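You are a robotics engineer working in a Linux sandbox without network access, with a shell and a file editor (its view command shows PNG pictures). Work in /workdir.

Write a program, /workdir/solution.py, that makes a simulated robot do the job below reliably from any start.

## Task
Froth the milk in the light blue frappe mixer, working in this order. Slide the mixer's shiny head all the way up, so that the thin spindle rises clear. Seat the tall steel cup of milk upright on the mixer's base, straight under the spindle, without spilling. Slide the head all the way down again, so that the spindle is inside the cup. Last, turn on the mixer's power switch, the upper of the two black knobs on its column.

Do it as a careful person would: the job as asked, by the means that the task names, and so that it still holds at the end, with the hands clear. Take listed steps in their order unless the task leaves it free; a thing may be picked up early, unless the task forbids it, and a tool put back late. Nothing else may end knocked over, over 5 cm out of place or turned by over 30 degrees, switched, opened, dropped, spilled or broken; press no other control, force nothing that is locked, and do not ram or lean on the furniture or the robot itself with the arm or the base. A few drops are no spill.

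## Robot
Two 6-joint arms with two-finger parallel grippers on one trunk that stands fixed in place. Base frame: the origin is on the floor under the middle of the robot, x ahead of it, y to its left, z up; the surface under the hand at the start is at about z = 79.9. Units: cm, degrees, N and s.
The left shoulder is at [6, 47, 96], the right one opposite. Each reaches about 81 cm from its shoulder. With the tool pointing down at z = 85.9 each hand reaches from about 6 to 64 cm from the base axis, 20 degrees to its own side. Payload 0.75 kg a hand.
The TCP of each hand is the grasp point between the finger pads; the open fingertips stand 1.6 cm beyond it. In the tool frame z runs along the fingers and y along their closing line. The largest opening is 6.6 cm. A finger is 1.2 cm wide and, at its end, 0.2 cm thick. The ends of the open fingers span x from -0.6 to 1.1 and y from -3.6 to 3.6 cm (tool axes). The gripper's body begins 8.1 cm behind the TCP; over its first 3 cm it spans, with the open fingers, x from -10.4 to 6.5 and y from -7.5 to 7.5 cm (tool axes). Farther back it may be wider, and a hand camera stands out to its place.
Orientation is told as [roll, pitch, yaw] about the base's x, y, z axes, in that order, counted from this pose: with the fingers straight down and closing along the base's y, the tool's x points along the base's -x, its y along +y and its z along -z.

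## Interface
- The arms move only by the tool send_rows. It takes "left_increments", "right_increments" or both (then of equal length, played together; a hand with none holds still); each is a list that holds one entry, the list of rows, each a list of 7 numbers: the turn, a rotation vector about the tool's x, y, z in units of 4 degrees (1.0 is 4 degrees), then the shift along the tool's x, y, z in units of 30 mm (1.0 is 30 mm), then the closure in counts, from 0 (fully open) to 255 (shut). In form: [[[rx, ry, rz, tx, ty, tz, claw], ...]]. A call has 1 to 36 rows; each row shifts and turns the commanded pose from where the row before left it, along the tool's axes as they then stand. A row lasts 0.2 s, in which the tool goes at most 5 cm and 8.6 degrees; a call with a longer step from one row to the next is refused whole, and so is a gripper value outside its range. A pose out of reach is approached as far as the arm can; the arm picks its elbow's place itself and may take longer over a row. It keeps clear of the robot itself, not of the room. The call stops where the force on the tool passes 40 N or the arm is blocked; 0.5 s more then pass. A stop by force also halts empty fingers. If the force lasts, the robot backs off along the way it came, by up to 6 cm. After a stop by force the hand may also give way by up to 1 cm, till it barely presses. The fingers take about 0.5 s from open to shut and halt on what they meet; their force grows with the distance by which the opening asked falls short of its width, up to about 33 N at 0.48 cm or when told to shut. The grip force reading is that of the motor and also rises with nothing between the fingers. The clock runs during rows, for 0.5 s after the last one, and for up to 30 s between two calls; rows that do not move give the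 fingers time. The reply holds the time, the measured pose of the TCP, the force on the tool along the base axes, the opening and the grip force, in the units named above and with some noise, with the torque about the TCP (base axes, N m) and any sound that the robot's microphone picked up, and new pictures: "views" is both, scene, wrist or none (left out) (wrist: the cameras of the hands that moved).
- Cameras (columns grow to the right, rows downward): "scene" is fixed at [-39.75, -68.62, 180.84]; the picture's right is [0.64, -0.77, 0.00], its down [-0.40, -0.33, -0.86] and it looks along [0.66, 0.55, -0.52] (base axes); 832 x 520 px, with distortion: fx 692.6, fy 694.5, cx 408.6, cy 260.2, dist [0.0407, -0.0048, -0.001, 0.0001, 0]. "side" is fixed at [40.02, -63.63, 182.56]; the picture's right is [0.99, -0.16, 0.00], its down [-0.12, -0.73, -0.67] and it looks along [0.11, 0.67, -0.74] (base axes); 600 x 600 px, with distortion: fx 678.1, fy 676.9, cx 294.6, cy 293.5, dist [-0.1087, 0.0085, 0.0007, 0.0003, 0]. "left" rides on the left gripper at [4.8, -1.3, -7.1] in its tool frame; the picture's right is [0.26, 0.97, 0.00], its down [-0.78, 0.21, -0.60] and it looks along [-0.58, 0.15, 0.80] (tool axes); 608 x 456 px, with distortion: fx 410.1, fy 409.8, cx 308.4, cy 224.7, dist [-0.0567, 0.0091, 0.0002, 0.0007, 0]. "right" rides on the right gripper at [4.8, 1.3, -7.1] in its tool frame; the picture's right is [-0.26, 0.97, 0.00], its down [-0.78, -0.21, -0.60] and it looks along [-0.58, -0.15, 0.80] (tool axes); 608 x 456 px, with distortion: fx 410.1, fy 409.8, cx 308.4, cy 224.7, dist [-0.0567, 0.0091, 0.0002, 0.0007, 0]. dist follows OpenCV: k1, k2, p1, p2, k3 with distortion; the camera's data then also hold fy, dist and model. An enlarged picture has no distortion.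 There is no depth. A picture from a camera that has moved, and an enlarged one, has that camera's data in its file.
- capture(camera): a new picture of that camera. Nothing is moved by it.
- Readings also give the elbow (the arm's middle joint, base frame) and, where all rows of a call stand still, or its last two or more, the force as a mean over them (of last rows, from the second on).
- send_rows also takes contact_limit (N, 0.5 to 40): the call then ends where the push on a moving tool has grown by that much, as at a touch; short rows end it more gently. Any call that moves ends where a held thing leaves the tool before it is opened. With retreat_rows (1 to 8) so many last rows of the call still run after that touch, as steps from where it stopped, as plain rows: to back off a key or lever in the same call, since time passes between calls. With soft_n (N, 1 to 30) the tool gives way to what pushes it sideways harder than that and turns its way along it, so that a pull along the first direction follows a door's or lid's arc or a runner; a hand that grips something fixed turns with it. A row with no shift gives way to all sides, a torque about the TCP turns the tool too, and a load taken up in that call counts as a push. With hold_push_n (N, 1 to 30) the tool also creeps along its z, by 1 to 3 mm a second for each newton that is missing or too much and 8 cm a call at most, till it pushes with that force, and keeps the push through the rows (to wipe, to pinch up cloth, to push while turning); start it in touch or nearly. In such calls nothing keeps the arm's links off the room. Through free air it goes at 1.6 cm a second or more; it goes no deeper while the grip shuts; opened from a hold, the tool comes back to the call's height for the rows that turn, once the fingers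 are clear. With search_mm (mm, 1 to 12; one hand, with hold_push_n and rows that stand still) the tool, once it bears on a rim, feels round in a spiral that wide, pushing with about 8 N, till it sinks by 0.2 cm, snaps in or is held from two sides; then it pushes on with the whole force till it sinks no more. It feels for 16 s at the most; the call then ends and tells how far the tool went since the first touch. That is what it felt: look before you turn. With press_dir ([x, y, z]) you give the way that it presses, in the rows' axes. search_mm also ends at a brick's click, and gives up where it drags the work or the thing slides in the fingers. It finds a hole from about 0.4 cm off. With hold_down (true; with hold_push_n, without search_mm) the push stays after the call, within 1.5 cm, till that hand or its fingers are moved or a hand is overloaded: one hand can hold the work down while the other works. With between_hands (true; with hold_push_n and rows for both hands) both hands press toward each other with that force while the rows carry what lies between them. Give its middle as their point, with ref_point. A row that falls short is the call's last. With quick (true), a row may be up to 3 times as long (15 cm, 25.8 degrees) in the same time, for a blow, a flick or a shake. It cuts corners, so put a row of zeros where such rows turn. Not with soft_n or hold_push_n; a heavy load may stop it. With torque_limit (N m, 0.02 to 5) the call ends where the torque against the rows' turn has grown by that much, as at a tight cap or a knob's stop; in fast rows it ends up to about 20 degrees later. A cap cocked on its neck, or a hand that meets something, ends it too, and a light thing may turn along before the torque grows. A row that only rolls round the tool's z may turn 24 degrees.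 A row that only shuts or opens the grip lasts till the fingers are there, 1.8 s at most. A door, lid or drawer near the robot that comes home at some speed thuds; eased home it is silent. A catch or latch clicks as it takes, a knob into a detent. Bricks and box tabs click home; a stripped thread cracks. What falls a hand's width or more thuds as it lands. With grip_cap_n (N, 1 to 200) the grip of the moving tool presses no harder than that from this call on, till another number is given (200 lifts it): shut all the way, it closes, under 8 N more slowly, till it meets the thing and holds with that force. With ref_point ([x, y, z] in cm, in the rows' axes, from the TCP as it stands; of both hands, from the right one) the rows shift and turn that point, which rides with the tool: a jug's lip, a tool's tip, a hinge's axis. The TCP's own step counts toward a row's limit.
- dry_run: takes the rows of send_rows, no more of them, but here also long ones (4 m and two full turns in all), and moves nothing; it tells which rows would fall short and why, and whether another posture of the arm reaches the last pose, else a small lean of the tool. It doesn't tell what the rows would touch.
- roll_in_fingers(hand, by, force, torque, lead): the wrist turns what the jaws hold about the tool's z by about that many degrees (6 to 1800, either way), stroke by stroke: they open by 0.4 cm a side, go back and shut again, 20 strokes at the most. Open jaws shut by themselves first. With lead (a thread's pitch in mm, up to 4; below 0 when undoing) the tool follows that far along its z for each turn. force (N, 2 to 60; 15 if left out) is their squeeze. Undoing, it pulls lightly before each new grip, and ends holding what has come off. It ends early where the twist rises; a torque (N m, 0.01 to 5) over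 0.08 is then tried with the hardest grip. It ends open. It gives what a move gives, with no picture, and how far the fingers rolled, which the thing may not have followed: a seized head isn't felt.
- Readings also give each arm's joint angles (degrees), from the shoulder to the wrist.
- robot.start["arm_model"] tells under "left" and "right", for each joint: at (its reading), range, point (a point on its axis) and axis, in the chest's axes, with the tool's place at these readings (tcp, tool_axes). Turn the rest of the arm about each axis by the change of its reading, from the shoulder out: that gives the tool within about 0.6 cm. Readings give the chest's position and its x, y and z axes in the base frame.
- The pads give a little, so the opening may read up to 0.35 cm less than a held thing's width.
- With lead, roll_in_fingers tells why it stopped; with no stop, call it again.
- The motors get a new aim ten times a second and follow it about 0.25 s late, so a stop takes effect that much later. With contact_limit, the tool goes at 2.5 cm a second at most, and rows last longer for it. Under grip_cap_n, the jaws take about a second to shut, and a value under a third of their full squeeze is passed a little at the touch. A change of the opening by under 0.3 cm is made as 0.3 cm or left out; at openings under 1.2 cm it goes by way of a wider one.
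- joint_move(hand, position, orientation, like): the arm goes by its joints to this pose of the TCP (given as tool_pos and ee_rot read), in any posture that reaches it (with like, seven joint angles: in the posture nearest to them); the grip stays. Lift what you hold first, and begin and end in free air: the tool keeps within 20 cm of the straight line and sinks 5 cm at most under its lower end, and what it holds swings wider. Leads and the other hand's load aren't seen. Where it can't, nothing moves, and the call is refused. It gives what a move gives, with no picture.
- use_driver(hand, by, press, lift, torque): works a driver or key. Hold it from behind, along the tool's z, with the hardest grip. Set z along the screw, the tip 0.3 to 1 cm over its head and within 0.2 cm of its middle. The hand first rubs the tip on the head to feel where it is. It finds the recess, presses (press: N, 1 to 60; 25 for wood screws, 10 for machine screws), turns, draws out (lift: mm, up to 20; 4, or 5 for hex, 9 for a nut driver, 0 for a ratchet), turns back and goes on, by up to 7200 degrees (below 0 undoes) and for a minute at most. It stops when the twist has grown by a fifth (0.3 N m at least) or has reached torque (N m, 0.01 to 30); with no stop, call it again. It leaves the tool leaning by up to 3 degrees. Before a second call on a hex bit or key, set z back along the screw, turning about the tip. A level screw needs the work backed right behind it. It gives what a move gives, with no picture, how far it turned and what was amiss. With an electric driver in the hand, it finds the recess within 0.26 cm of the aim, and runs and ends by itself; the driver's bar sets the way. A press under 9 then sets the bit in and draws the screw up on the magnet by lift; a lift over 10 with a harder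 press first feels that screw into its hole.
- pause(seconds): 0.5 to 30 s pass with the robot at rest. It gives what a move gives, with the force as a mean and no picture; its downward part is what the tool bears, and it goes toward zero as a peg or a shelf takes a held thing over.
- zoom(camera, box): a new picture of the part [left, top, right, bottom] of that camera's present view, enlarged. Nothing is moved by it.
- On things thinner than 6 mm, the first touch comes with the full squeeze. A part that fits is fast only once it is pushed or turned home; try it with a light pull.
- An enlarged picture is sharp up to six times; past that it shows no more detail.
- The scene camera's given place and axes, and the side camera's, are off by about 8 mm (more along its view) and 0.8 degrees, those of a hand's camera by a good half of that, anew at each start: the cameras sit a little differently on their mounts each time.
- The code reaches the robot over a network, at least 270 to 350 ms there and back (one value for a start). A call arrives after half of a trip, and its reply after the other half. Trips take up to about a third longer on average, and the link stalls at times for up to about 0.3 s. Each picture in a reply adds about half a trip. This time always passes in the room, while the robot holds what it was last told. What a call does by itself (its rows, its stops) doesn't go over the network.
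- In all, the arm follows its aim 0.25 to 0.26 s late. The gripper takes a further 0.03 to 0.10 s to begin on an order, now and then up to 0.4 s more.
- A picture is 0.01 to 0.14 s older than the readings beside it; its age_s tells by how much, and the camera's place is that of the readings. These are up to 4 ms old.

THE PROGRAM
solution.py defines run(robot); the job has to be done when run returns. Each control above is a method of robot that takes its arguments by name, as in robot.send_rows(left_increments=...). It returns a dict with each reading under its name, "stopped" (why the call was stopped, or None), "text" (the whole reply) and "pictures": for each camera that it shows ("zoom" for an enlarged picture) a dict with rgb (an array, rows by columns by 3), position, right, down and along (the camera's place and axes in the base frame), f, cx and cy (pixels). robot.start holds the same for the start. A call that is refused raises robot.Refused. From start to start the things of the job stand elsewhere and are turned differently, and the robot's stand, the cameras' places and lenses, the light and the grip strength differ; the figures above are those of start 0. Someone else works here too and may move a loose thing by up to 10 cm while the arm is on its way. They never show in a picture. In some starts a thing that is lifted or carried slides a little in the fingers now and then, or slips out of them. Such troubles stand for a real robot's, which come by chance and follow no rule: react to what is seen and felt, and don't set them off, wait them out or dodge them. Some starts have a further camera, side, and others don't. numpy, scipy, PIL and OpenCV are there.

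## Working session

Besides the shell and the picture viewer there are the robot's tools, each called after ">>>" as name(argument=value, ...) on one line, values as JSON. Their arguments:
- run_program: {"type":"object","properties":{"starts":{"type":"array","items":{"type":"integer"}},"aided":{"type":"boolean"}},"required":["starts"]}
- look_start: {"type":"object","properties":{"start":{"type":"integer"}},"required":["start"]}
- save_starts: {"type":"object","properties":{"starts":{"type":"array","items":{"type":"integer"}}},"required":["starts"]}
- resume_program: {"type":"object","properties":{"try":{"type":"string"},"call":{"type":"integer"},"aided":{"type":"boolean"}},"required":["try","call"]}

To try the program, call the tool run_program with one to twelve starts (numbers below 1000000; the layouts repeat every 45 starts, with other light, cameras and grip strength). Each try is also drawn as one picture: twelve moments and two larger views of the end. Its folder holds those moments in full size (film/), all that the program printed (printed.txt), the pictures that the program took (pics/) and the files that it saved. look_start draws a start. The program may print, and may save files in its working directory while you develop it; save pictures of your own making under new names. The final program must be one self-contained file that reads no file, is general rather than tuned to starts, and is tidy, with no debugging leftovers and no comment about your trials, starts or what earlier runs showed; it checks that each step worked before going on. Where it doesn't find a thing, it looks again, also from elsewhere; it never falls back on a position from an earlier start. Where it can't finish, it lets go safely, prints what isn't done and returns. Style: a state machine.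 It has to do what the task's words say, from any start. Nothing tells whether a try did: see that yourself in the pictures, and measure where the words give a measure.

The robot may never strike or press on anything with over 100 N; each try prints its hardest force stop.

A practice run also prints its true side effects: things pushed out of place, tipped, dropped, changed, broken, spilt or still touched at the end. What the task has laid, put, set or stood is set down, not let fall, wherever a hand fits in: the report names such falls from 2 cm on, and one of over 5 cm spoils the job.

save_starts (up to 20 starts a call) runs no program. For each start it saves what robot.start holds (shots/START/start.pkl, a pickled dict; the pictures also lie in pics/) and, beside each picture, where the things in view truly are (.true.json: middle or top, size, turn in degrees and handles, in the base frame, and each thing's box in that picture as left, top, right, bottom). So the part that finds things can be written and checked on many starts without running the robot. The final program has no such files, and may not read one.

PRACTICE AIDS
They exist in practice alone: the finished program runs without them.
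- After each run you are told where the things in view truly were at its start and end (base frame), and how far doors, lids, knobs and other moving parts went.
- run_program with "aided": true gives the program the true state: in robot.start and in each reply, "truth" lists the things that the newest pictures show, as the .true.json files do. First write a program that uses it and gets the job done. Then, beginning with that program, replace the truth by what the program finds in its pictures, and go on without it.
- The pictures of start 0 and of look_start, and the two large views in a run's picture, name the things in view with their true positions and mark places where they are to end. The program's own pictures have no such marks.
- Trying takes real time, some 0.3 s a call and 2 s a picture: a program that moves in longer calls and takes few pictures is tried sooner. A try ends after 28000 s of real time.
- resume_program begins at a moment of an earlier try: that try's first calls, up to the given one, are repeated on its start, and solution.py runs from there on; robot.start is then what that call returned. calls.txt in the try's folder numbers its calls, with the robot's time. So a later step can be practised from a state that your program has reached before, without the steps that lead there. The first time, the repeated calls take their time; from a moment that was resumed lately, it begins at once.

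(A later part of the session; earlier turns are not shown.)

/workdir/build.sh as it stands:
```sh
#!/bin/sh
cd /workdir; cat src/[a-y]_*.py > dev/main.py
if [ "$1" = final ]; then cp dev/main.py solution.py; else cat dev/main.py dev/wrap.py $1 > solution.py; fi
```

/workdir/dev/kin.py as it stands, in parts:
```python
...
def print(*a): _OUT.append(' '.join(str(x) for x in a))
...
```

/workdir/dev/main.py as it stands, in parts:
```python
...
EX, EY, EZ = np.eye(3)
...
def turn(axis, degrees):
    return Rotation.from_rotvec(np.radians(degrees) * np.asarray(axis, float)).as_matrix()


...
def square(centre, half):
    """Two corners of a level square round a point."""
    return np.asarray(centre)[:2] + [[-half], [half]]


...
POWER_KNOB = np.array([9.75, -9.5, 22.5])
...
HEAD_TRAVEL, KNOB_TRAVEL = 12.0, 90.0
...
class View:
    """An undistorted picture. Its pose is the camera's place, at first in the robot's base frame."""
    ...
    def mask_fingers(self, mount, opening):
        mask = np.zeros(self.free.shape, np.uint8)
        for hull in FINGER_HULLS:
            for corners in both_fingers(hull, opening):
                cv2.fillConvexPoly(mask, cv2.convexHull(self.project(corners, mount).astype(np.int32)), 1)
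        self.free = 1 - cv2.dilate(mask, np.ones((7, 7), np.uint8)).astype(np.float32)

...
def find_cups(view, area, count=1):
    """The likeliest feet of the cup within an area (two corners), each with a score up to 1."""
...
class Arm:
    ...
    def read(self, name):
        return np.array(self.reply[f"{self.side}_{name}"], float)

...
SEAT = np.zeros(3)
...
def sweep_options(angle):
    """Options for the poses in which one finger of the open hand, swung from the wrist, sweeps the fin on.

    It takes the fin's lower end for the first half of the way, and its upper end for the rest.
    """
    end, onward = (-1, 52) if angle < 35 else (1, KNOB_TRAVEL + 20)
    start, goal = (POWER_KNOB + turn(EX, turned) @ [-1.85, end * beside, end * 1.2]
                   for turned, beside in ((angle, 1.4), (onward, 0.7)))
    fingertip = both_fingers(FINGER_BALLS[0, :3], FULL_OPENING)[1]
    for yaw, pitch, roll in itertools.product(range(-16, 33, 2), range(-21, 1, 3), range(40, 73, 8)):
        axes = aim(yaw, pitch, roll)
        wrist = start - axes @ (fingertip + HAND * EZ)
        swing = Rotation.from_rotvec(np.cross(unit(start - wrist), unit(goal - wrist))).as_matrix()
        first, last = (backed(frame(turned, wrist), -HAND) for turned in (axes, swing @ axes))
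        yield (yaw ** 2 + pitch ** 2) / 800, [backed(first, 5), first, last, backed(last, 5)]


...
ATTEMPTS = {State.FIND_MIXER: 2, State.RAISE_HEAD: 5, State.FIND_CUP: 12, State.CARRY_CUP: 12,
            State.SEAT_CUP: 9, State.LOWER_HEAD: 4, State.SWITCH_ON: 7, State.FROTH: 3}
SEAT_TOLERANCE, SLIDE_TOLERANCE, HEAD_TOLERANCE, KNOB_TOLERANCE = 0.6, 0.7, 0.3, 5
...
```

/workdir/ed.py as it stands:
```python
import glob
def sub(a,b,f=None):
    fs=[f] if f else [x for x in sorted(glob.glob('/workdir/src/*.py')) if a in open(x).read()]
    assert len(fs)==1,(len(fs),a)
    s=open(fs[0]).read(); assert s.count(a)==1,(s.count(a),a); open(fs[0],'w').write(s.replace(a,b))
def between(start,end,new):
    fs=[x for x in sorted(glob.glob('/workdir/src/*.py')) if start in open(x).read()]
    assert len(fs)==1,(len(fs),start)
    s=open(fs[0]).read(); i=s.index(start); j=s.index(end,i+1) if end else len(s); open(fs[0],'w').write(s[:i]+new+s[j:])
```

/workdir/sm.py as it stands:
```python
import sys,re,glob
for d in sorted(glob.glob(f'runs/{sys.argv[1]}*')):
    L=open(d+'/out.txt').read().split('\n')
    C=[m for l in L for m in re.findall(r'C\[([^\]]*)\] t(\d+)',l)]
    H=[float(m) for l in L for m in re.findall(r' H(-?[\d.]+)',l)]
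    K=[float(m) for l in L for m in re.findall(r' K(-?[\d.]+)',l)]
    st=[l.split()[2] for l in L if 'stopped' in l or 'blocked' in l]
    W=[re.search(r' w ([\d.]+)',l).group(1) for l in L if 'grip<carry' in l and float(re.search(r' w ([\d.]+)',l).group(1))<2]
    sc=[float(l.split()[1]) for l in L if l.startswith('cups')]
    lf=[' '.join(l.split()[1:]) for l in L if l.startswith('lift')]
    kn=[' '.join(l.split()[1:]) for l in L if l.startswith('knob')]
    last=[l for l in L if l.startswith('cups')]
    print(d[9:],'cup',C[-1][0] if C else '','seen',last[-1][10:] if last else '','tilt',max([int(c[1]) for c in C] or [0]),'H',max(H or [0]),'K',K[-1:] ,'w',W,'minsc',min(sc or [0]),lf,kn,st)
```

>>> run_program(starts=[1008,198,514,542,520,525,526,562], aided=true)

```text
start 1008: the program ran to its end; ended at 315 s after 143 calls; force stops 0; side effects: none; picture: runs/042_start1008/film.png
truly, at the start (base frame, cm): mixer head middle [64.3, 20.3, 107.6], slid to 12.0 (shut 0.0, open 12.0); tall mixer cup middle [65.5, 37.1, 86.5], turned 135.0 degrees; mixer cup stand top [63.4, 20.2, 83.8], turned -83.0 degrees; power switch of the frappe mixer middle [73.3, 11.8, 106.2], turned to 0.0 degrees (shut 0.0, open 90.0); juicer cover middle [45.3, 74.2, 118.2], turned to 0.0 degrees (shut 0.0, open 95.0); sparkling water key middle [58.1, -23.7, 115.2], slid to -0.0 (shut 0.0, open 0.4); power switch of the cream whipper middle [63.1, -53.8, 100.8], turned to 90.0 degrees (shut 0.0, open 90.0); cream key middle [65.3, -66.7, 109.2], slid to -0.0 (shut 0.0, open 0.4); still water key middle [56.9, -13.8, 115.2], slid to -0.0 (shut 0.0, open 0.4); cream well lid middle [72.2, -59.3, 122.3], turned to -0.0 degrees (shut 0.0, open 88.0)
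truly, at the end (base frame, cm): mixer head middle [64.3, 20.3, 107.6], slid to 12.0 (shut 0.0, open 12.0); tall mixer cup middle [64.9, 19.5, 89.5], turned 147.0 degrees; mixer cup stand top [63.4, 20.2, 83.8], turned -83.0 degrees; power switch of the frappe mixer middle [73.3, 11.8, 106.2], turned to 90.0 degrees (shut 0.0, open 90.0); juicer cover middle [45.3, 74.2, 118.2], turned to 0.0 degrees (shut 0.0, open 95.0); sparkling water key middle [58.1, -23.7, 115.2], slid to -0.0 (shut 0.0, open 0.4); power switch of the cream whipper middle [63.1, -53.8, 100.8], turned to 90.0 degrees (shut 0.0, open 90.0); cream key middle [65.3, -66.7, 109.2], slid to -0.0 (shut 0.0, open 0.4); still water key middle [56.9, -13.8, 115.2], slid to -0.0 (shut 0.0, open 0.4); cream well lid middle [72.2, -59.3, 122.3], turned to -0.0 degrees (shut 0.0, open 88.0)
truly, parts that move: mixer head slides from 0 (shut) to 120 (open) mm: 120 at the start, -0 to 120 on the way, 120 at the end; power switch of the frappe mixer turns from 0 (shut) to 90 (open) degrees: 0 at the start, 0 to 90 on the way, 90 at the end; juicer cover turns from 0 (shut) to 95 (open) degrees: 0 at the start, 0 to 0 on the way, 0 at the end; sparkling water key slides from 0 (shut) to 4 (open) mm: -0 at the start, -0 to -0 on the way, -0 at the end; power switch of the cream whipper turns from 0 (shut) to 90 (open) degrees: 90 at the start, 90 to 90 on the way, 90 at the end; cream key slides from 0 (shut) to 4 (open) mm: -0 at the start, -0 to -0 on the way, -0 at the end; still water key slides from 0 (shut) to 4 (open) mm: -0 at the start, -0 to -0 on the way, -0 at the end; cream well lid turns from 0 (shut) to 88 (open) degrees: -0 at the start, -0 to -0 on the way, -0 at the end
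Done: the cup is seated, the head is down and the power is on.
[1, 1, 1, 2, 2, 1, 3, 1, 0] stops 0

start 198: the program ran to its end; ended at 398 s after 183 calls; force stops 0; side effects: none; picture: runs/042_start198/film.png
truly, at the start (base frame, cm): mixer head middle [64.3, 20.3, 107.6], slid to 12.0 (shut 0.0, open 12.0); tall mixer cup middle [65.5, 37.1, 86.5], turned 135.0 degrees; mixer cup stand top [63.4, 20.2, 83.7], turned -83.0 degrees; power switch of the frappe mixer middle [73.3, 11.8, 106.2], turned to 0.0 degrees (shut 0.0, open 90.0); power switch of the orange juicer middle [46.2, 60.4, 132.7], turned to 90.0 degrees (shut 0.0, open 90.0); juicer cover middle [45.3, 74.2, 118.2], turned to 0.0 degrees (shut 0.0, open 95.0); juicer start key middle [45.6, 71.5, 132.7], slid to -0.0 (shut 0.0, open 0.4); right squeezing drum middle [56.0, 68.7, 119.7], turned to -0.0 degrees (shut 0.0, open 360.0); sparkling water key middle [58.1, -23.7, 115.2], slid to -0.0 (shut 0.0, open 0.4); power switch of the cream whipper middle [63.1, -53.8, 100.7], turned to 90.0 degrees (shut 0.0, open 90.0); cream key middle [65.3, -66.7, 109.2], slid to -0.0 (shut 0.0, open 0.4); still water key middle [56.9, -13.8, 115.2], slid to -0.0 (shut 0.0, open 0.4); left squeezing drum middle [54.3, 82.6, 119.7], turned to -0.0 degrees (shut 0.0, open 360.0)
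truly, at the end (base frame, cm): mixer head middle [64.3, 20.3, 107.6], slid to 12.0 (shut 0.0, open 12.0); tall mixer cup middle [64.5, 19.1, 89.5], turned 130.0 degrees; mixer cup stand top [63.4, 20.2, 83.7], turned -83.0 degrees; power switch of the frappe mixer middle [73.3, 11.8, 106.2], turned to 90.0 degrees (shut 0.0, open 90.0); power switch of the orange juicer middle [46.2, 60.4, 132.7], turned to 90.0 degrees (shut 0.0, open 90.0); juicer cover middle [45.3, 74.2, 118.2], turned to 0.0 degrees (shut 0.0, open 95.0); juicer start key middle [45.6, 71.5, 132.7], slid to -0.0 (shut 0.0, open 0.4); right squeezing drum middle [56.0, 68.7, 119.7], turned to -0.0 degrees (shut 0.0, open 360.0); sparkling water key middle [58.1, -23.7, 115.2], slid to -0.0 (shut 0.0, open 0.4); power switch of the cream whipper middle [63.1, -53.8, 100.7], turned to 90.0 degrees (shut 0.0, open 90.0); cream key middle [65.3, -66.7, 109.2], slid to -0.0 (shut 0.0, open 0.4); still water key middle [56.9, -13.8, 115.2], slid to -0.0 (shut 0.0, open 0.4); left squeezing drum middle [54.3, 82.6, 119.7], turned to -0.0 degrees (shut 0.0, open 360.0)
truly, parts that move: mixer head slides from 0 (shut) to 120 (open) mm: 120 at the start, -0 to 120 on the way, 120 at the end; power switch of the frappe mixer turns from 0 (shut) to 90 (open) degrees: 0 at the start, 0 to 90 on the way, 90 at the end; power switch of the orange juicer turns from 0 (shut) to 90 (open) degrees: 90 at the start, 90 to 90 on the way, 90 at the end; juicer cover turns from 0 (shut) to 95 (open) degrees: 0 at the start, 0 to 0 on the way, 0 at the end; juicer start key slides from 0 (shut) to 4 (open) mm: -0 at the start, -0 to -0 on the way, -0 at the end; right squeezing drum turns from 0 (shut) to 360 (open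) degrees: -0 at the start, -0 to -0 on the way, -0 at the end; sparkling water key slides from 0 (shut) to 4 (open) mm: -0 at the start, -0 to -0 on the way, -0 at the end; power switch of the cream whipper turns from 0 (shut) to 90 (open) degrees: 90 at the start, 90 to 90 on the way, 90 at the end
Done: the cup is seated, the head is down and the power is on.
[1, 1, 1, 2, 2, 1, 5, 1, 0] stops 0

start 514: the program ran to its end; ended at 267 s after 119 calls; force stops 0; side effects: none; picture: runs/042_start514/film.png
truly, at the start (base frame, cm): mixer head middle [64.8, -39.4, 106.6], slid to 12.0 (shut 0.0, open 12.0); tall mixer cup middle [62.0, -15.0, 85.4], turned -110.0 degrees; mixer cup stand top [63.9, -39.3, 82.7], turned -93.0 degrees; power switch of the frappe mixer middle [72.3, -49.2, 105.2], turned to 0.0 degrees (shut 0.0, open 90.0); white-lidded ginseng canister middle [37.9, 48.0, 87.9], turned -93.0 degrees; mixer rinse key middle [58.0, 58.6, 102.9], slid to -0.0 (shut 0.0, open 0.4); still water key middle [51.8, -71.8, 114.2], slid to -0.0 (shut 0.0, open 0.4); powder door middle [59.6, 67.0, 122.8], turned to 0.0 degrees (shut 0.0, open 95.0); ginseng key middle [58.4, 67.1, 102.9], slid to -0.0 (shut 0.0, open 0.4); juicer cover middle [55.0, 16.9, 117.1], turned to 0.0 degrees (shut 0.0, open 95.0); left squeezing drum middle [65.3, 23.7, 118.7], turned to -0.0 degrees (shut 0.0, open 360.0); barley key middle [58.8, 75.6, 102.9], slid to -0.0 (shut 0.0, open 0.4); mixer spindle middle [63.9, -39.3, 90.6], turned to 0.0 degrees (shut 0.0, open 360.0); juicer start key middle [54.9, 14.2, 131.7], slid to -0.0 (shut 0.0, open 0.4)
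truly, at the end (base frame, cm): mixer head middle [64.8, -39.4, 106.6], slid to 12.0 (shut 0.0, open 12.0); tall mixer cup middle [65.6, -38.6, 88.4], turned -151.0 degrees; mixer cup stand top [63.9, -39.3, 82.7], turned -93.0 degrees; power switch of the frappe mixer middle [72.3, -49.2, 105.2], turned to 90.0 degrees (shut 0.0, open 90.0); white-lidded ginseng canister middle [37.9, 48.0, 87.9], turned -93.0 degrees; mixer rinse key middle [58.0, 58.6, 102.9], slid to -0.0 (shut 0.0, open 0.4); still water key middle [51.8, -71.8, 114.2], slid to -0.0 (shut 0.0, open 0.4); powder door middle [59.6, 67.0, 122.8], turned to 0.0 degrees (shut 0.0, open 95.0); ginseng key middle [58.4, 67.1, 102.9], slid to -0.0 (shut 0.0, open 0.4); juicer cover middle [55.0, 16.9, 117.1], turned to 0.0 degrees (shut 0.0, open 95.0); left squeezing drum middle [65.3, 23.7, 118.7], turned to -0.0 degrees (shut 0.0, open 360.0); barley key middle [58.8, 75.6, 102.9], slid to -0.0 (shut 0.0, open 0.4); mixer spindle middle [63.9, -39.3, 90.6], turned to 55971.0 degrees (shut 0.0, open 360.0); juicer start key middle [54.9, 14.2, 131.7], slid to -0.0 (shut 0.0, open 0.4)
truly, parts that move: mixer head slides from 0 (shut) to 120 (open) mm: 120 at the start, -0 to 120 on the way, 120 at the end; power switch of the frappe mixer turns from 0 (shut) to 90 (open) degrees: 0 at the start, 0 to 90 on the way, 90 at the end; mixer rinse key slides from 0 (shut) to 4 (open) mm: -0 at the start, -0 to -0 on the way, -0 at the end; still water key slides from 0 (shut) to 4 (open) mm: -0 at the start, -0 to -0 on the way, -0 at the end; powder door turns from 0 (shut) to 95 (open) degrees: 0 at the start, 0 to 0 on the way, 0 at the end; ginseng key slides from 0 (shut) to 4 (open) mm: -0 at the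 start, -0 to -0 on the way, -0 at the end; juicer cover turns from 0 (shut) to 95 (open) degrees: 0 at the start, 0 to 0 on the way, 0 at the end; left squeezing drum turns from 0 (shut) to 360 (open) degrees: -0 at the start, -0 to -0 on the way, -0 at the end
Done: the cup is seated, the head is down and the power is on.
[1, 1, 1, 1, 2, 1, 2, 1, 0] stops 0

start 542: the program ran to its end; ended at 306 s after 127 calls; force stops 0; side effects: none; picture: runs/042_start542/film.png
truly, at the start (base frame, cm): mixer head middle [69.8, -23.0, 107.1], slid to 12.0 (shut 0.0, open 12.0); tall mixer cup middle [54.4, 1.4, 85.9], turned -142.0 degrees; mixer cup stand top [68.9, -23.1, 83.2], turned -85.0 degrees; power switch of the frappe mixer middle [78.6, -31.7, 105.7], turned to 0.0 degrees (shut 0.0, open 90.0); juicer cover middle [52.3, 31.3, 117.6], turned to 0.0 degrees (shut 0.0, open 95.0); white-lidded ginseng canister middle [31.0, 59.8, 88.4], turned -85.0 degrees; left squeezing drum middle [61.5, 39.5, 119.2], turned to -0.0 degrees (shut 0.0, open 360.0); still water key middle [61.5, -56.9, 114.7], slid to -0.0 (shut 0.0, open 0.4); juicer start key middle [52.5, 28.6, 132.2], slid to -0.0 (shut 0.0, open 0.4); mixer rinse key middle [49.4, 73.0, 103.4], slid to -0.0 (shut 0.0, open 0.4); peel drawer middle [57.7, 42.1, 88.6], slid to 0.0 (shut 0.0, open 11.0); right squeezing drum middle [62.8, 25.6, 119.2], turned to -0.0 degrees (shut 0.0, open 360.0); powder door middle [49.9, 81.5, 123.3], turned to 0.0 degrees (shut 0.0, open 95.0); power switch of the orange juicer middle [52.8, 17.6, 132.2], turned to 90.0 degrees (shut 0.0, open 90.0); ginseng key middle [48.6, 81.5, 103.4], slid to -0.0 (shut 0.0, open 0.4)
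truly, at the end (base frame, cm): mixer head middle [69.8, -23.0, 107.1], slid to 12.0 (shut 0.0, open 12.0); tall mixer cup middle [70.5, -23.2, 88.9], turned -178.0 degrees; mixer cup stand top [68.9, -23.1, 83.2], turned -85.0 degrees; power switch of the frappe mixer middle [78.6, -31.7, 105.7], turned to 90.0 degrees (shut 0.0, open 90.0); juicer cover middle [52.3, 31.3, 117.6], turned to 0.0 degrees (shut 0.0, open 95.0); white-lidded ginseng canister middle [31.0, 59.8, 88.4], turned -85.0 degrees; left squeezing drum middle [61.5, 39.5, 119.2], turned to -0.0 degrees (shut 0.0, open 360.0); still water key middle [61.5, -56.9, 114.7], slid to -0.0 (shut 0.0, open 0.4); juicer start key middle [52.5, 28.6, 132.2], slid to -0.0 (shut 0.0, open 0.4); mixer rinse key middle [49.4, 73.0, 103.4], slid to -0.0 (shut 0.0, open 0.4); peel drawer middle [57.7, 42.1, 88.6], slid to 0.0 (shut 0.0, open 11.0); right squeezing drum middle [62.8, 25.6, 119.2], turned to -0.0 degrees (shut 0.0, open 360.0); powder door middle [49.9, 81.5, 123.3], turned to 0.0 degrees (shut 0.0, open 95.0); power switch of the orange juicer middle [52.8, 17.6, 132.2], turned to 90.0 degrees (shut 0.0, open 90.0); ginseng key middle [48.6, 81.5, 103.4], slid to -0.0 (shut 0.0, open 0.4)
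truly, parts that move: mixer head slides from 0 (shut) to 120 (open) mm: 120 at the start, -0 to 120 on the way, 120 at the end; power switch of the frappe mixer turns from 0 (shut) to 90 (open) degrees: 0 at the start, 0 to 90 on the way, 90 at the end; juicer cover turns from 0 (shut) to 95 (open) degrees: 0 at the start, 0 to 0 on the way, 0 at the end; left squeezing drum turns from 0 (shut) to 360 (open) degrees: -0 at the start, -0 to -0 on the way, -0 at the end; still water key slides from 0 (shut) to 4 (open) mm: -0 at the start, -0 to -0 on the way, -0 at the end; juicer start key slides from 0 (shut) to 4 (open) mm: -0 at the start, -0 to -0 on the way, -0 at the end; mixer rinse key slides from 0 (shut) to 4 (open) mm: -0 at the start, -0 to -0 on the way, -0 at the end; peel drawer slides from 0 (shut) to 110 (open) mm: 0 at the start, 0 to 0 on the way, 0 at the end
Done: the cup is seated, the head is down and the power is on.
[1, 2, 1, 1, 2, 1, 2, 1, 0] stops 0

start 520: the program ran to its end; ended at 319 s after 129 calls; force stops 1, the hardest at 40 N; side effects: none; picture: runs/042_start520/film.png
truly, at the start (base frame, cm): mixer head middle [64.1, 3.7, 106.2], slid to 12.0 (shut 0.0, open 12.0); tall mixer cup middle [40.8, 19.7, 85.1], turned -13.0 degrees; mixer cup stand top [63.1, 3.7, 82.3], turned -88.0 degrees; power switch of the frappe mixer middle [72.4, -5.4, 104.8], turned to 0.0 degrees (shut 0.0, open 90.0); juicer cover middle [49.3, 58.9, 116.8], turned to 0.0 degrees (shut 0.0, open 95.0); power switch of the orange juicer middle [49.1, 45.1, 131.3], turned to 90.0 degrees (shut 0.0, open 90.0); sparkling water key middle [54.5, -39.7, 113.8], slid to -0.0 (shut 0.0, open 0.4); juicer start key middle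 [49.4, 56.1, 131.3], slid to -0.0 (shut 0.0, open 0.4); still water key middle [54.1, -29.7, 113.8], slid to -0.0 (shut 0.0, open 0.4); power switch of the cream whipper middle [57.2, -70.1, 99.3], turned to 90.0 degrees (shut 0.0, open 90.0); soda gas valve middle [69.8, -50.1, 113.3], turned to 0.0 degrees (shut 0.0, open 180.0); peel drawer middle [55.2, 69.4, 87.8], slid to 0.0 (shut 0.0, open 11.0)
truly, at the end (base frame, cm): mixer head middle [64.1, 3.7, 106.2], slid to 12.0 (shut 0.0, open 12.0); tall mixer cup middle [61.4, 3.7, 88.1], turned 1.0 degrees; mixer cup stand top [63.1, 3.7, 82.3], turned -88.0 degrees; power switch of the frappe mixer middle [72.4, -5.4, 104.8], turned to 89.8 degrees (shut 0.0, open 90.0); juicer cover middle [49.3, 58.9, 116.8], turned to 0.0 degrees (shut 0.0, open 95.0); power switch of the orange juicer middle [49.1, 45.1, 131.3], turned to 90.0 degrees (shut 0.0, open 90.0); sparkling water key middle [54.5, -39.7, 113.8], slid to -0.0 (shut 0.0, open 0.4); juicer start key middle [49.4, 56.1, 131.3], slid to -0.0 (shut 0.0, open 0.4); still water key middle [54.1, -29.7, 113.8], slid to -0.0 (shut 0.0, open 0.4); power switch of the cream whipper middle [57.2, -70.1, 99.3], turned to 90.0 degrees (shut 0.0, open 90.0); soda gas valve middle [69.8, -50.1, 113.3], turned to 0.0 degrees (shut 0.0, open 180.0); peel drawer middle [55.2, 69.4, 87.8], slid to 0.0 (shut 0.0, open 11.0)
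truly, parts that move: mixer head slides from 0 (shut) to 120 (open) mm: 120 at the start, -0 to 120 on the way, 120 at the end; power switch of the frappe mixer turns from 0 (shut) to 90 (open) degrees: 0 at the start, 0 to 90 on the way, 89.8 at the end; juicer cover turns from 0 (shut) to 95 (open) degrees: 0 at the start, 0 to 0 on the way, 0 at the end; power switch of the orange juicer turns from 0 (shut) to 90 (open) degrees: 90 at the start, 90 to 90 on the way, 90 at the end; sparkling water key slides from 0 (shut) to 4 (open) mm: -0 at the start, -0 to -0 on the way, -0 at the end; juicer start key slides from 0 (shut) to 4 (open) mm: -0 at the start, -0 to -0 on the way, -0 at the end; still water key slides from 0 (shut) to 4 (open) mm: -0 at the start, -0 to -0 on the way, -0 at the end; power switch of the cream whipper turns from 0 (shut) to 90 (open) degrees: 90 at the start, 90 to 90 on the way, 90 at the end
Done: the cup is seated, the head is down and the power is on.
[1, 1, 1, 1, 3, 1, 2, 1, 0] stops 1

start 525: the program ran to its end; ended at 314 s after 135 calls; force stops 0; side effects: none; picture: runs/042_start525/film.png
truly, at the start (base frame, cm): mixer head middle [65.0, -15.9, 106.4], slid to 12.0 (shut 0.0, open 12.0); tall mixer cup middle [51.1, 11.3, 85.3], turned 36.0 degrees; mixer cup stand top [64.0, -15.9, 82.6], turned -89.0 degrees; power switch of the frappe mixer middle [73.1, -25.2, 105.0], turned to 0.0 degrees (shut 0.0, open 90.0); juicer cover middle [51.3, 39.5, 117.0], turned to 0.0 degrees (shut 0.0, open 95.0); still water key middle [54.3, -49.2, 114.0], slid to -0.0 (shut 0.0, open 0.4); sparkling water key middle [54.5, -59.2, 114.0], slid to -0.0 (shut 0.0, open 0.4); juicer start key middle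 [51.3, 36.8, 131.6], slid to -0.0 (shut 0.0, open 0.4); left squeezing drum middle [61.1, 47.0, 118.6], turned to -0.0 degrees (shut 0.0, open 360.0); power switch of the orange juicer middle [50.8, 25.8, 131.6], turned to 90.0 degrees (shut 0.0, open 90.0); right squeezing drum middle [61.4, 33.0, 118.6], turned to -0.0 degrees (shut 0.0, open 360.0); white-lidded ginseng canister middle [32.1, 69.4, 87.7], turned -89.0 degrees; peel drawer middle [57.4, 49.9, 88.0], slid to 0.0 (shut 0.0, open 11.0); mixer rinse key middle [51.3, 81.3, 102.8], slid to -0.0 (shut 0.0, open 0.4)
truly, at the end (base frame, cm): mixer head middle [65.0, -15.9, 106.4], slid to 12.0 (shut 0.0, open 12.0); tall mixer cup middle [63.0, -14.8, 88.3], turned -49.0 degrees; mixer cup stand top [64.0, -15.9, 82.6], turned -89.0 degrees; power switch of the frappe mixer middle [73.1, -25.2, 105.0], turned to 90.0 degrees (shut 0.0, open 90.0); juicer cover middle [51.3, 39.5, 117.0], turned to 0.0 degrees (shut 0.0, open 95.0); still water key middle [54.3, -49.2, 114.0], slid to -0.0 (shut 0.0, open 0.4); sparkling water key middle [54.5, -59.2, 114.0], slid to -0.0 (shut 0.0, open 0.4); juicer start key middle [51.3, 36.8, 131.6], slid to -0.0 (shut 0.0, open 0.4); left squeezing drum middle [61.1, 47.0, 118.6], turned to -0.0 degrees (shut 0.0, open 360.0); power switch of the orange juicer middle [50.8, 25.8, 131.6], turned to 90.0 degrees (shut 0.0, open 90.0); right squeezing drum middle [61.4, 33.0, 118.6], turned to -0.0 degrees (shut 0.0, open 360.0); white-lidded ginseng canister middle [32.1, 69.4, 87.7], turned -89.0 degrees; peel drawer middle [57.4, 49.9, 88.0], slid to 0.0 (shut 0.0, open 11.0); mixer rinse key middle [51.3, 81.3, 102.8], slid to -0.0 (shut 0.0, open 0.4)
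truly, parts that move: mixer head slides from 0 (shut) to 120 (open) mm: 120 at the start, -0 to 120 on the way, 120 at the end; power switch of the frappe mixer turns from 0 (shut) to 90 (open) degrees: 0 at the start, 0 to 90 on the way, 90 at the end; juicer cover turns from 0 (shut) to 95 (open) degrees: 0 at the start, 0 to 0 on the way, 0 at the end; still water key slides from 0 (shut) to 4 (open) mm: -0 at the start, -0 to -0 on the way, -0 at the end; sparkling water key slides from 0 (shut) to 4 (open) mm: -0 at the start, -0 to -0 on the way, -0 at the end; juicer start key slides from 0 (shut) to 4 (open) mm: -0 at the start, -0 to -0 on the way, -0 at the end; left squeezing drum turns from 0 (shut) to 360 (open) degrees: -0 at the start, -0 to -0 on the way, -0 at the end; power switch of the orange juicer turns from 0 (shut) to 90 (open) degrees: 90 at the start, 90 to 90 on the way, 90 at the end
Done: the cup is seated, the head is down and the power is on.
[1, 1, 1, 2, 2, 1, 2, 1, 0] stops 0

start 526: the program ran to its end; ended at 262 s after 113 calls; force stops 0; side effects: none; picture: runs/042_start526/film.png
truly, at the start (base frame, cm): mixer head middle [69.0, -13.1, 106.8], slid to 12.0 (shut 0.0, open 12.0); tall mixer cup middle [44.9, 8.3, 85.6], turned 178.0 degrees; mixer cup stand top [68.0, -13.2, 82.9], turned -85.0 degrees; power switch of the frappe mixer middle [77.6, -21.9, 105.4], turned to 0.0 degrees (shut 0.0, open 90.0); juicer cover middle [52.0, 41.4, 117.3], turned to 0.0 degrees (shut 0.0, open 95.0); juicer start key middle [52.2, 38.7, 131.9], slid to -0.0 (shut 0.0, open 0.4); still water key middle [60.3, -46.9, 114.4], slid to -0.0 (shut 0.0, open 0.4); left squeezing drum middle [61.4, 49.5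, 118.9], turned to -0.0 degrees (shut 0.0, open 360.0); sparkling water key middle [61.1, -56.9, 114.4], slid to -0.0 (shut 0.0, open 0.4); power switch of the orange juicer middle [52.4, 27.7, 131.9], turned to 90.0 degrees (shut 0.0, open 90.0); right squeezing drum middle [62.5, 35.5, 118.9], turned to -0.0 degrees (shut 0.0, open 360.0); white-lidded ginseng canister middle [31.1, 70.1, 88.1], turned -85.0 degrees; peel drawer middle [57.5, 52.2, 88.3], slid to 0.0 (shut 0.0, open 11.0); mixer rinse key middle [49.6, 83.1, 103.1], slid to -0.0 (shut 0.0, open 0.4)
truly, at the end (base frame, cm): mixer head middle [69.0, -13.1, 106.8], slid to 12.0 (shut 0.0, open 12.0); tall mixer cup middle [69.6, -13.9, 88.6], turned 160.0 degrees; mixer cup stand top [68.0, -13.2, 82.9], turned -85.0 degrees; power switch of the frappe mixer middle [77.6, -21.9, 105.4], turned to 90.0 degrees (shut 0.0, open 90.0); juicer cover middle [52.0, 41.4, 117.3], turned to 0.0 degrees (shut 0.0, open 95.0); juicer start key middle [52.2, 38.7, 131.9], slid to -0.0 (shut 0.0, open 0.4); still water key middle [60.3, -46.9, 114.4], slid to -0.0 (shut 0.0, open 0.4); left squeezing drum middle [61.4, 49.5, 118.9], turned to -0.0 degrees (shut 0.0, open 360.0); sparkling water key middle [61.1, -56.9, 114.4], slid to -0.0 (shut 0.0, open 0.4); power switch of the orange juicer middle [52.4, 27.7, 131.9], turned to 90.0 degrees (shut 0.0, open 90.0); right squeezing drum middle [62.5, 35.5, 118.9], turned to -0.0 degrees (shut 0.0, open 360.0); white-lidded ginseng canister middle [31.1, 70.1, 88.1], turned -85.0 degrees; peel drawer middle [57.5, 52.2, 88.3], slid to 0.0 (shut 0.0, open 11.0); mixer rinse key middle [49.6, 83.1, 103.1], slid to -0.0 (shut 0.0, open 0.4)
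truly, parts that move: mixer head slides from 0 (shut) to 120 (open) mm: 120 at the start, 0 to 120 on the way, 120 at the end; power switch of the frappe mixer turns from 0 (shut) to 90 (open) degrees: 0 at the start, 0 to 90 on the way, 90 at the end; juicer cover turns from 0 (shut) to 95 (open) degrees: 0 at the start, 0 to 0 on the way, 0 at the end; juicer start key slides from 0 (shut) to 4 (open) mm: -0 at the start, -0 to -0 on the way, -0 at the end; still water key slides from 0 (shut) to 4 (open) mm: -0 at the start, -0 to -0 on the way, -0 at the end; left squeezing drum turns from 0 (shut) to 360 (open) degrees: -0 at the start, -0 to -0 on the way, -0 at the end; sparkling water key slides from 0 (shut) to 4 (open) mm: -0 at the start, -0 to -0 on the way, -0 at the end; power switch of the orange juicer turns from 0 (shut) to 90 (open) degrees: 90 at the start, 90 to 90 on the way, 90 at the end
Done: the cup is seated, the head is down and the power is on.
[1, 1, 1, 1, 2, 1, 2, 1, 0] stops 0

start 562: the program ran to its end; ended at 304 s after 135 calls; force stops 0; side effects: none; picture: runs/042_start562/film.png
truly, at the start (base frame, cm): mixer head middle [62.1, -6.2, 105.9], slid to 12.0 (shut 0.0, open 12.0); tall mixer cup middle [41.6, 26.8, 84.8], turned 125.0 degrees; mixer cup stand top [61.1, -6.2, 82.1], turned -92.0 degrees; power switch of the frappe mixer middle [69.5, -16.0, 104.6], turned to 0.0 degrees (shut 0.0, open 90.0); sparkling water key middle [48.8, -48.7, 113.6], slid to -0.0 (shut 0.0, open 0.4); still water key middle [49.2, -38.7, 113.6], slid to -0.0 (shut 0.0, open 0.4); juicer cover middle [51.9, 50.0, 116.5], turned to 0.0 degrees (shut 0.0, open 95.0); juicer start key middle [51.8, 47.3,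 131.1], slid to -0.0 (shut 0.0, open 0.4); power switch of the orange juicer middle [50.6, 36.3, 131.1], turned to 90.0 degrees (shut 0.0, open 90.0); peel drawer middle [58.7, 60.0, 87.5], slid to 0.0 (shut 0.0, open 11.0); white-lidded ginseng canister middle [34.7, 81.0, 87.3], turned -92.0 degrees
truly, at the end (base frame, cm): mixer head middle [62.1, -6.2, 105.9], slid to 12.0 (shut 0.0, open 12.0); tall mixer cup middle [61.7, -7.6, 87.8], turned 109.0 degrees; mixer cup stand top [61.1, -6.2, 82.1], turned -92.0 degrees; power switch of the frappe mixer middle [69.5, -16.0, 104.6], turned to 89.7 degrees (shut 0.0, open 90.0); sparkling water key middle [48.8, -48.7, 113.6], slid to -0.0 (shut 0.0, open 0.4); still water key middle [49.2, -38.7, 113.6], slid to -0.0 (shut 0.0, open 0.4); juicer cover middle [51.9, 50.0, 116.5], turned to 0.0 degrees (shut 0.0, open 95.0); juicer start key middle [51.8, 47.3, 131.1], slid to -0.0 (shut 0.0, open 0.4); power switch of the orange juicer middle [50.6, 36.3, 131.1], turned to 90.0 degrees (shut 0.0, open 90.0); peel drawer middle [58.7, 60.0, 87.5], slid to 0.0 (shut 0.0, open 11.0)
truly, parts that move: mixer head slides from 0 (shut) to 120 (open) mm: 120 at the start, -0 to 120 on the way, 120 at the end; power switch of the frappe mixer turns from 0 (shut) to 90 (open) degrees: 0 at the start, 0 to 90 on the way, 89.7 at the end; sparkling water key slides from 0 (shut) to 4 (open) mm: -0 at the start, -0 to -0 on the way, -0 at the end; still water key slides from 0 (shut) to 4 (open) mm: -0 at the start, -0 to -0 on the way, -0 at the end; juicer cover turns from 0 (shut) to 95 (open) degrees: 0 at the start, 0 to 0 on the way, 0 at the end; juicer start key slides from 0 (shut) to 4 (open) mm: -0 at the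 start, -0 to -0 on the way, -0 at the end; power switch of the orange juicer turns from 0 (shut) to 90 (open) degrees: 90 at the start, 90 to 90 on the way, 90 at the end; peel drawer slides from 0 (shut) to 110 (open) mm: 0 at the start, 0 to 0 on the way, 0 at the end
Done: the cup is seated, the head is down and the power is on.
[1, 1, 1, 2, 2, 1, 2, 1, 0] stops 0
```

```bash
cd /workdir && python3 sm.py 042; sed 's/ C\[[^]]*\] t[^ ]* h[-0-9]*//; s/ H0.0//; s/ H-0.0//' runs/042_start198/out.txt | grep -E "sweep_fin|line<switch|^knob" | cut -c1-120; grep -E "seat_cup|^cups|== " runs/042_start520/out.txt | awk '/CARRY_CUP -> SEAT/{f=1} f' | sed 's/ q \[[^]]*\]//; s/ H12.0 K0.0//' | cut -c1-130 | head -32
```

```text
start1008 cup 0.1 0.2 -0.  seen [-0.19 0.27 0. ] tilt 8 H 12.0 K [90.0] w ['0.46'] minsc 0.44 ['0.53 11.80', '0.47 -0.20'] ['160 -2', '140 68', '131 90'] []
start198 cup 0.1 0.2 0.  seen [-0.12 0.29 0. ] tilt 5 H 12.0 K [90.0] w ['0.49'] minsc 0.46 ['0.62 11.75', '0.38 -0.45', '0.63 -0.30'] ['179 0', '163 30', '153 66', '139 80', '157 90'] []
start514 cup 0.3 -0.1 -0.  seen [0.16 -0.13 0. ] tilt 13 H 12.0 K [90.0] w ['0.45'] minsc 0.34 ['0.16 12.00', '0.48 12.05', '0.37 -0.15', '0.54 0.00'] ['174 0', '141 90'] []
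start520 cup -0. 0. 0. seen [-0.18 -0.12 0. ] tilt 9 H 12.0 K [89.8] w ['0.53'] minsc 0.64 ['0.63 12.10', '0.55 0.00'] ['163 0', '147 90'] ['line<switch_on']
start525 cup 0.1 -0.1 -0.  seen [0.03 -0.18 0. ] tilt 11 H 12.0 K [90.0] w ['0.53', '0.59'] minsc 0.61 ['0.57 12.05', '0.45 -0.05'] ['182 0', '161 88'] []
start526 cup 0. -0.1 -0.1 seen [-0.12 -0.28 0. ] tilt 9 H 12.0 K [90.0] w ['0.59'] minsc 0.69 ['0.56 12.10', '0.56 -0.05'] ['152 0', '140 90'] []
start542 cup -0.1 -0.2 -0.  seen [-0.13 -0.2 0. ] tilt 6 H 12.0 K [90.0] w ['0.53'] minsc 0.53 ['0.39 11.80', '0.46 11.80', '0.40 12.10', '0.45 12.05', '0.49 -0.05'] ['160 0', '133 90'] []
start562 cup 0.1 0.2 -0.  seen [-0.07 0.02 0. ] tilt 5 H 12.0 K [89.7] w ['0.59', '0.49'] minsc 0.64 ['0.63 12.10', '0.54 0.05'] ['172 0', '125 88'] []
knob 179 0
212.2 l line<switch_on [4.1 -11.8 18.2] e [0.1 0.3 -0.2] F [-21 17 2] w 6.61 q [-41 52 52 106 39 -51] K0.0
218.6 l line<switch_on [6.4 -12.8 18.4] e [-0.1 -0.2 0. ] F [-24 16 4] w 6.61 q [-40 59 38 98 36 -41] K0.0
221.2 l line<sweep_fin [5.9 -12.2 17.8] e [-0.9 -1.4 -0.6] F [-12 7 1] w 6.54 q [-40 59 39 97 40 -40] K1.2
222.8 l line<sweep_fin [5.9 -12.2 17.8] e [-0.8 -1.4 -0.6] F [-24 15 2] w 6.5 q [-40 60 38 97 40 -40] K1.3
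224.4 l line<sweep_fin [5.9 -12.2 17.8] e [-0.8 -1.5 -0.6] F [13 -16 2] w 6.54 q [-40 60 38 98 40 -40] K1.3
226.0 l line<sweep_fin [5.9 -12.2 17.8] e [-0.8 -1.4 -0.6] F [-14 3 1] w 6.54 q [-40 60 38 98 40 -40] K1.5
227.6 l line<sweep_fin [5.9 -11.9 17.7] e [-0.8 -1.1 -0.7] F [-13 0 1] w 6.57 q [-40 60 39 97 41 -40] K12.7
229.2 l line<sweep_fin [6. -11.8 17.8] e [-0.8 -1. -0.6] F [-10 -4 -1] w 6.54 q [-40 60 38 97 41 -41] K18.5
230.8 l line<sweep_fin [6. -11.7 17.7] e [-0.8 -1. -0.6] F [-1 -13 0] w 6.54 q [-40 60 39 98 41 -41] K19.1
232.4 l line<sweep_fin [6.4 -10.9 17.2] e [-0.3 -0.2 -1.1] F [-25 10 -2] w 6.54 q [-40 59 39 97 42 -41] K25.4
237.9 l line<switch_on [1.7 -10. 16.5] e [0.1 0.2 -0.3] F [20 -18 -5] w 6.61 q [-43 49 61 107 47 -54] K29.1
knob 163 30
254.9 l line<switch_on [4.2 -11.2 17.9] e [0.1 0.3 0. ] F [-21 17 2] w 6.61 q [-41 52 52 106 41 -51] K29.1
259.7 l line<switch_on [6.4 -11.9 17.9] e [-0.1 -0.2 0. ] F [-24 18 2] w 6.57 q [-40 59 39 99 38 -42] K29.1
261.9 l line<sweep_fin [6.4 -11.5 18.1] e [-0.3 -0.7 -0.2] F [8 -8 2] w 6.54 q [-40 59 39 101 40 -44] K44.5
263.5 l line<sweep_fin [6.4 -11.4 18.1] e [-0.3 -0.6 -0.2] F [8 -10 2] w 6.54 q [-40 59 40 101 41 -44] K47.9
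265.1 l line<sweep_fin [6.4 -11.4 18.1] e [-0.3 -0.6 -0.2] F [10 -13 1] w 6.54 q [-40 59 40 101 41 -44] K48.0
266.7 l line<sweep_fin [6.4 -11.3 18.1] e [-0.2 -0.5 -0.2] F [-9 0 0] w 6.54 q [-40 59 39 101 41 -43] K50.6
268.3 l line<sweep_fin [6.4 -11.3 18.2] e [-0.2 -0.5 -0.1] F [1 -8 0] w 6.5 q [-40 59 39 101 41 -44] K51.2
269.9 l line<sweep_fin [6.4 -11.1 18.3] e [-0.2 -0.4 -0.1] F [-18 5 -1] w 6.5 q [-40 59 39 101 41 -44] K57.7
271.5 l line<sweep_fin [6.4 -11.1 18.3] e [-0.2 -0.3 0. ] F [-11 -2 -2] w 6.5 q [-40 59 39 101 42 -44] K61.1
273.1 l line<sweep_fin [6.5 -11. 18.3] e [-0.2 -0.3 -0. ] F [-3 -9 -2] w 6.54 q [-40 59 40 101 42 -44] K61.7
274.7 l line<sweep_fin [6.5 -10.9 18.4] e [-0.2 -0.2 0.1] F [-21 6 -3] w 6.5 q [-40 59 39 101 42 -44] K66.2
280.1 l line<switch_on [1.6 -10.5 17.8] e [0.2 0.1 -0.5] F [22 -18 -4] w 6.61 q [-43 49 60 108 48 -55] K66.7
knob 153 66
297.4 l line<switch_on [5. -11.2 20.5] e [0.1 0.2 -0. ] F [-23 18 3] w 6.61 q [-39 56 49 128 47 -68] K66.7
302.4 l line<switch_on [7.2 -11.8 21.2] e [-0.1 -0. 0. ] F [-27 17 4] w 6.61 q [-38 62 37 124 41 -62] K66.7
304.8 l line<sweep_fin [7.5 -12.3 20.5] e [0.1 0.3 0.7] F [-24 15 4] w 6.61 q [-38 62 36 120 37 -58] K71.0
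306.4 l line<sweep_fin [7.5 -12.3 20.5] e [0.1 0.3 0.6] F [10 -9 3] w 6.61 q [-38 63 36 121 37 -59] K72.8
308.0 l line<sweep_fin [7.5 -12.3 20.5] e [0.1 0.3 0.6] F [16 -12 4] w 6.61 q [-38 63 36 121 37 -59] K73.0
309.6 l line<sweep_fin [7.5 -12.3 20.4] e [0.1 0.3 0.6] F [-1 0 6] w 6.61 q [-38 62 36 121 37 -59] K73.3
311.2 l line<sweep_fin [7.5 -12.3 20.4] e [0.1 0.3 0.6] F [2 -1 7] w 6.61 q [-38 62 36 121 37 -59] K73.4
312.8 l line<sweep_fin [7.5 -12.3 20.4] e [0.1 0.3 0.6] F [10 -6 8] w 6.61 q [-38 62 36 121 37 -59] K74.0
314.4 l line<sweep_fin [7.5 -12.3 20.5] e [0.1 0.3 0.6] F [-4 3 10] w 6.61 q [-38 62 36 121 37 -59] K74.1
316.0 l line<sweep_fin [7.6 -12.4 20.5] e [0.1 0.2 0.6] F [-28 19 11] w 6.61 q [-38 63 35 120 37 -58] K74.5
317.6 l line<sweep_fin [7.6 -12.4 20.5] e [0.1 0.2 0.6] F [-10 6 12] w 6.61 q [-38 62 36 121 37 -58] K75.2
319.2 l line<sweep_fin [7.6 -12.4 20.4] e [0.1 0.2 0.6] F [10 -6 12] w 6.61 q [-38 63 36 121 37 -58] K76.2
324.9 l line<switch_on [2.9 -10.9 19.2] e [0.2 0.4 -0.3] F [22 -17 -6] w 6.61 q [-40 51 61 131 47 -72] K76.3
knob 139 80
342.1 l line<switch_on [4.9 -11.6 20.5] e [0.2 0.2 -0. ] F [-23 17 3] w 6.61 q [-40 55 50 123 44 -64] K76.3
348.7 l line<switch_on [6.9 -12.4 21.1] e [-0.2 -0.2 0. ] F [-26 19 3] w 6.61 q [-39 62 36 118 39 -57] K76.3
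350.9 l line<sweep_fin [7.1 -12.7 20.3] e [-0.2 -0.1 0.5] F [-12 7 4] w 6.61 q [-39 62 36 116 38 -54] K90.0
352.4 l line<sweep_fin [7.1 -12.7 20.3] e [-0.2 -0.2 0.5] F [-7 5 5] w 6.61 q [-39 62 36 115 37 -53] K90.0
354.1 l line<sweep_fin [7.1 -12.7 20.3] e [-0.2 -0.1 0.5] F [-19 12 7] w 6.61 q [-39 62 36 115 37 -54] K90.0
355.7 l line<sweep_fin [7.1 -12.7 20.3] e [-0.2 -0.2 0.5] F [-3 2 8] w 6.61 q [-39 62 36 115 37 -54] K90.0
357.3 l line<sweep_fin [7.1 -12.7 20.3] e [-0.2 -0.2 0.5] F [10 -7 9] w 6.61 q [-39 62 36 115 37 -54] K90.0
358.9 l line<sweep_fin [7.1 -12.7 20.3] e [-0.2 -0.2 0.5] F [15 -12 8] w 6.61 q [-39 62 36 115 37 -54] K90.0
360.5 l line<sweep_fin [7.1 -12.7 20.3] e [-0.2 -0.1 0.5] F [-6 6 12] w 6.61 q [-39 62 36 115 37 -54] K90.0
362.1 l line<sweep_fin [7.1 -12.7 20.3] e [-0.2 -0.1 0.5] F [16 -12 11] w 6.61 q [-38 62 36 115 37 -54] K90.0
363.7 l line<sweep_fin [7.1 -12.7 20.3] e [-0.2 -0.1 0.4] F [14 -10 14] w 6.61 q [-38 62 36 115 37 -54] K90.0
365.3 l line<sweep_fin [7.1 -12.7 20.3] e [-0.2 -0.1 0.4] F [0 1 16] w 6.61 q [-38 61 37 116 37 -54] K90.0
370.9 l line<switch_on [2.4 -11.1 19.3] e [0.2 0.4 -0.2] F [21 -16 -7] w 6.61 q [-41 49 62 127 46 -68] K90.0
knob 157 90
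== CARRY_CUP -> SEAT_CUP
cups 0.78 [-4.57 3.63 0. ]
144.0 l travel<seat_cup [-10.2 13.3 8.7] e [0.2 0.1 0.3] F [-13 5 5] w 6.61 C[-4.7 3.6 0. ] t0 h178
145.8 l grip<seat_cup [-10.1 13.3 8.6] e [0.2 0.1 0.2] F [-13 5 4] w 3.19 C[-4.7 3.6 0. ] t0 h178
148.2 l line<seat_cup [-7.6 9.4 4.9] e [0.3 0.3 0.2] F [-12 9 5] w 3.19 C[-4.7 3.6 0. ] t0 h178
149.9 l settle<seat_cup [-7.8 9.1 4.9] e [0.1 0. 0.2] F [-3 3 4] w 3.19 C[-4.7 3.6 0. ] t0 h178
154.6 l line<seat_cup [-3.2 4.9 4.8] e [-0. 0. 0.1] F [-15 10 6] w 3.19 C[-1. -0.3 0. ] t0 h177
156.7 l line<seat_cup [-2.7 4.4 4.8] e [-0. -0. 0.1] F [-16 9 6] w 3.19 C[-0.5 -0.8 0. ] t0 h177
159.4 l line<seat_cup [-6.4 9.9 9. ] e [-0.2 -0.3 0.1] F [15 -10 -7] w 3.19 C[-0.5 -0.8 0. ] t0 h177
== SEAT_CUP -> SEAT_CUP
cups 0.69 [-0.52 -0.74 0. ]
184.5 r travel<seat_cup [-6. -9.1 9.7] e [0.3 -0.2 0.3] F [-17 -10 1] w 6.58 C[-0.5 -0.8 0. ] t0 h177
186.2 r grip<seat_cup [-6. -9.1 9.7] e [0.3 -0.2 0.3] F [-14 -9 0] w 4.76 C[-0.5 -0.8 0. ] t0 h177
188.7 r line<seat_cup [-3.5 -5.7 5.1] e [0.4 -0.2 0.2] F [-20 -14 4] w 4.76 C[-0.5 -0.8 0. ] t0 h177
190.4 r settle<seat_cup [-3.8 -5.4 5. ] e [0.1 0.1 0.1] F [4 2 3] w 4.76 C[-0.5 -0.8 0. ] t0 h177
192.9 r line<seat_cup [-3.1 -4.5 5. ] e [0. -0.1 0.1] F [-21 -17 3] w 4.79 C[-0.4 -0.7 0. ] t0 h178
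195.0 r line<seat_cup [-2.7 -3.8 4.9] e [-0. -0.1 0. ] F [-23 -19 2] w 4.76 C[-0.1 -0.1 0. ] t0 h178
197.8 r line<seat_cup [-6.3 -8.6 9.8] e [-0.1 0.2 -0.2] F [20 14 -5] w 4.76 C[-0. 0. 0.] t0 h178
== SEAT_CUP -> SEAT_CUP
cups 0.64 [-0.18 -0.12 0. ]
== SEAT_CUP -> LOWER_HEAD
== LOWER_HEAD -> SWITCH_ON
== SWITCH_ON -> SWITCH_ON
== SWITCH_ON -> FROTH
== FROTH -> DONE
```

```bash
cd /workdir && python3 - <<'E'
from ed import *
between('''    end, onward = (-1, 52)''','''    fingertip = both''','''    end, onward, lever = (-1, 54, 1.0) if angle < 35 else (1, KNOB_TRAVEL + 18, 1.35)
    start = POWER_KNOB + turn(EX, angle) @ [-1.85, end * 1.4, end * 1.2]
    goal = POWER_KNOB + turn(EX, onward) @ [-1.85, end * 0.7, end * lever]
''')
sub("State.SWITCH_ON: 7","State.SWITCH_ON: 9")
E
./build.sh; cat > cv.py <<'E'
import os; os.environ['OMP_NUM_THREADS']=os.environ['OPENBLAS_NUM_THREADS']='1'
from off import *
import re,multiprocessing as mp
def one(d):
    d=os.path.dirname(d); lines=open(d+'/out.txt').read().split('\n'); want=[]; on=False
    for l in lines:
        if '-> LOWER_HEAD' in l: on=True
        if l.startswith('look'): n=int(l.split()[1])
        if l.startswith('lift') and on: want.append(n)
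    out=[]
    for e in pickle.load(open(d+'/log.pkl','rb')) if want else []:
        if e.get('tag')=='view' and e.get('n') in want:
            v=View(e['pic']); v.mask_fingers(e['mount'],e['w']); v.pose=e['pose']
            s,f=find_cups(v,square(SEAT,3))[0]; s2,f2=find_cups(v,square([-11,-4],3))[0]
            out.append('%s %.2f %.1f (%.2f)'%(d[14:],s,norm(f),s2))
    return out
print('; '.join(x for r in mp.Pool().map(one,sorted(glob.glob('runs/0[3-9]*/log.pkl'))) for x in r))
E
python3 cv.py
```

```text
436 0.81 0.2 (0.17); 574 0.78 0.3 (0.21); 620 0.79 0.1 (0.24); 712 0.79 0.1 (0.15); 758 0.79 0.2 (0.19); 804 0.80 0.2 (0.23); 850 0.76 0.4 (0.20); 897 0.78 0.2 (0.15); 943 0.78 0.0 (0.20); 3 0.78 0.2 (0.21); 390 0.77 0.3 (0.20); 436 0.80 0.1 (0.21); 52 0.79 0.0 (0.25); 56 0.77 0.1 (0.26); 58 0.78 0.2 (0.20); 62 0.79 0.1 (0.21); 666 0.77 0.3 (0.18); 89 0.76 0.1 (0.22); 1002 0.78 0.2 (0.18); 1007 0.80 0.0 (0.22); 1008 0.78 0.4 (0.15); 1010 0.77 0.2 (0.21); 1008 0.77 0.6 (0.15); 198 0.74 0.7 (0.15); 198 0.81 0.4 (0.21); 514 0.78 0.3 (0.20); 514 0.82 0.2 (0.14); 520 0.76 0.0 (0.17); 525 0.75 0.2 (0.19); 526 0.78 0.2 (0.18); 542 0.77 0.1 (0.22); 562 0.77 0.1 (0.21)
```

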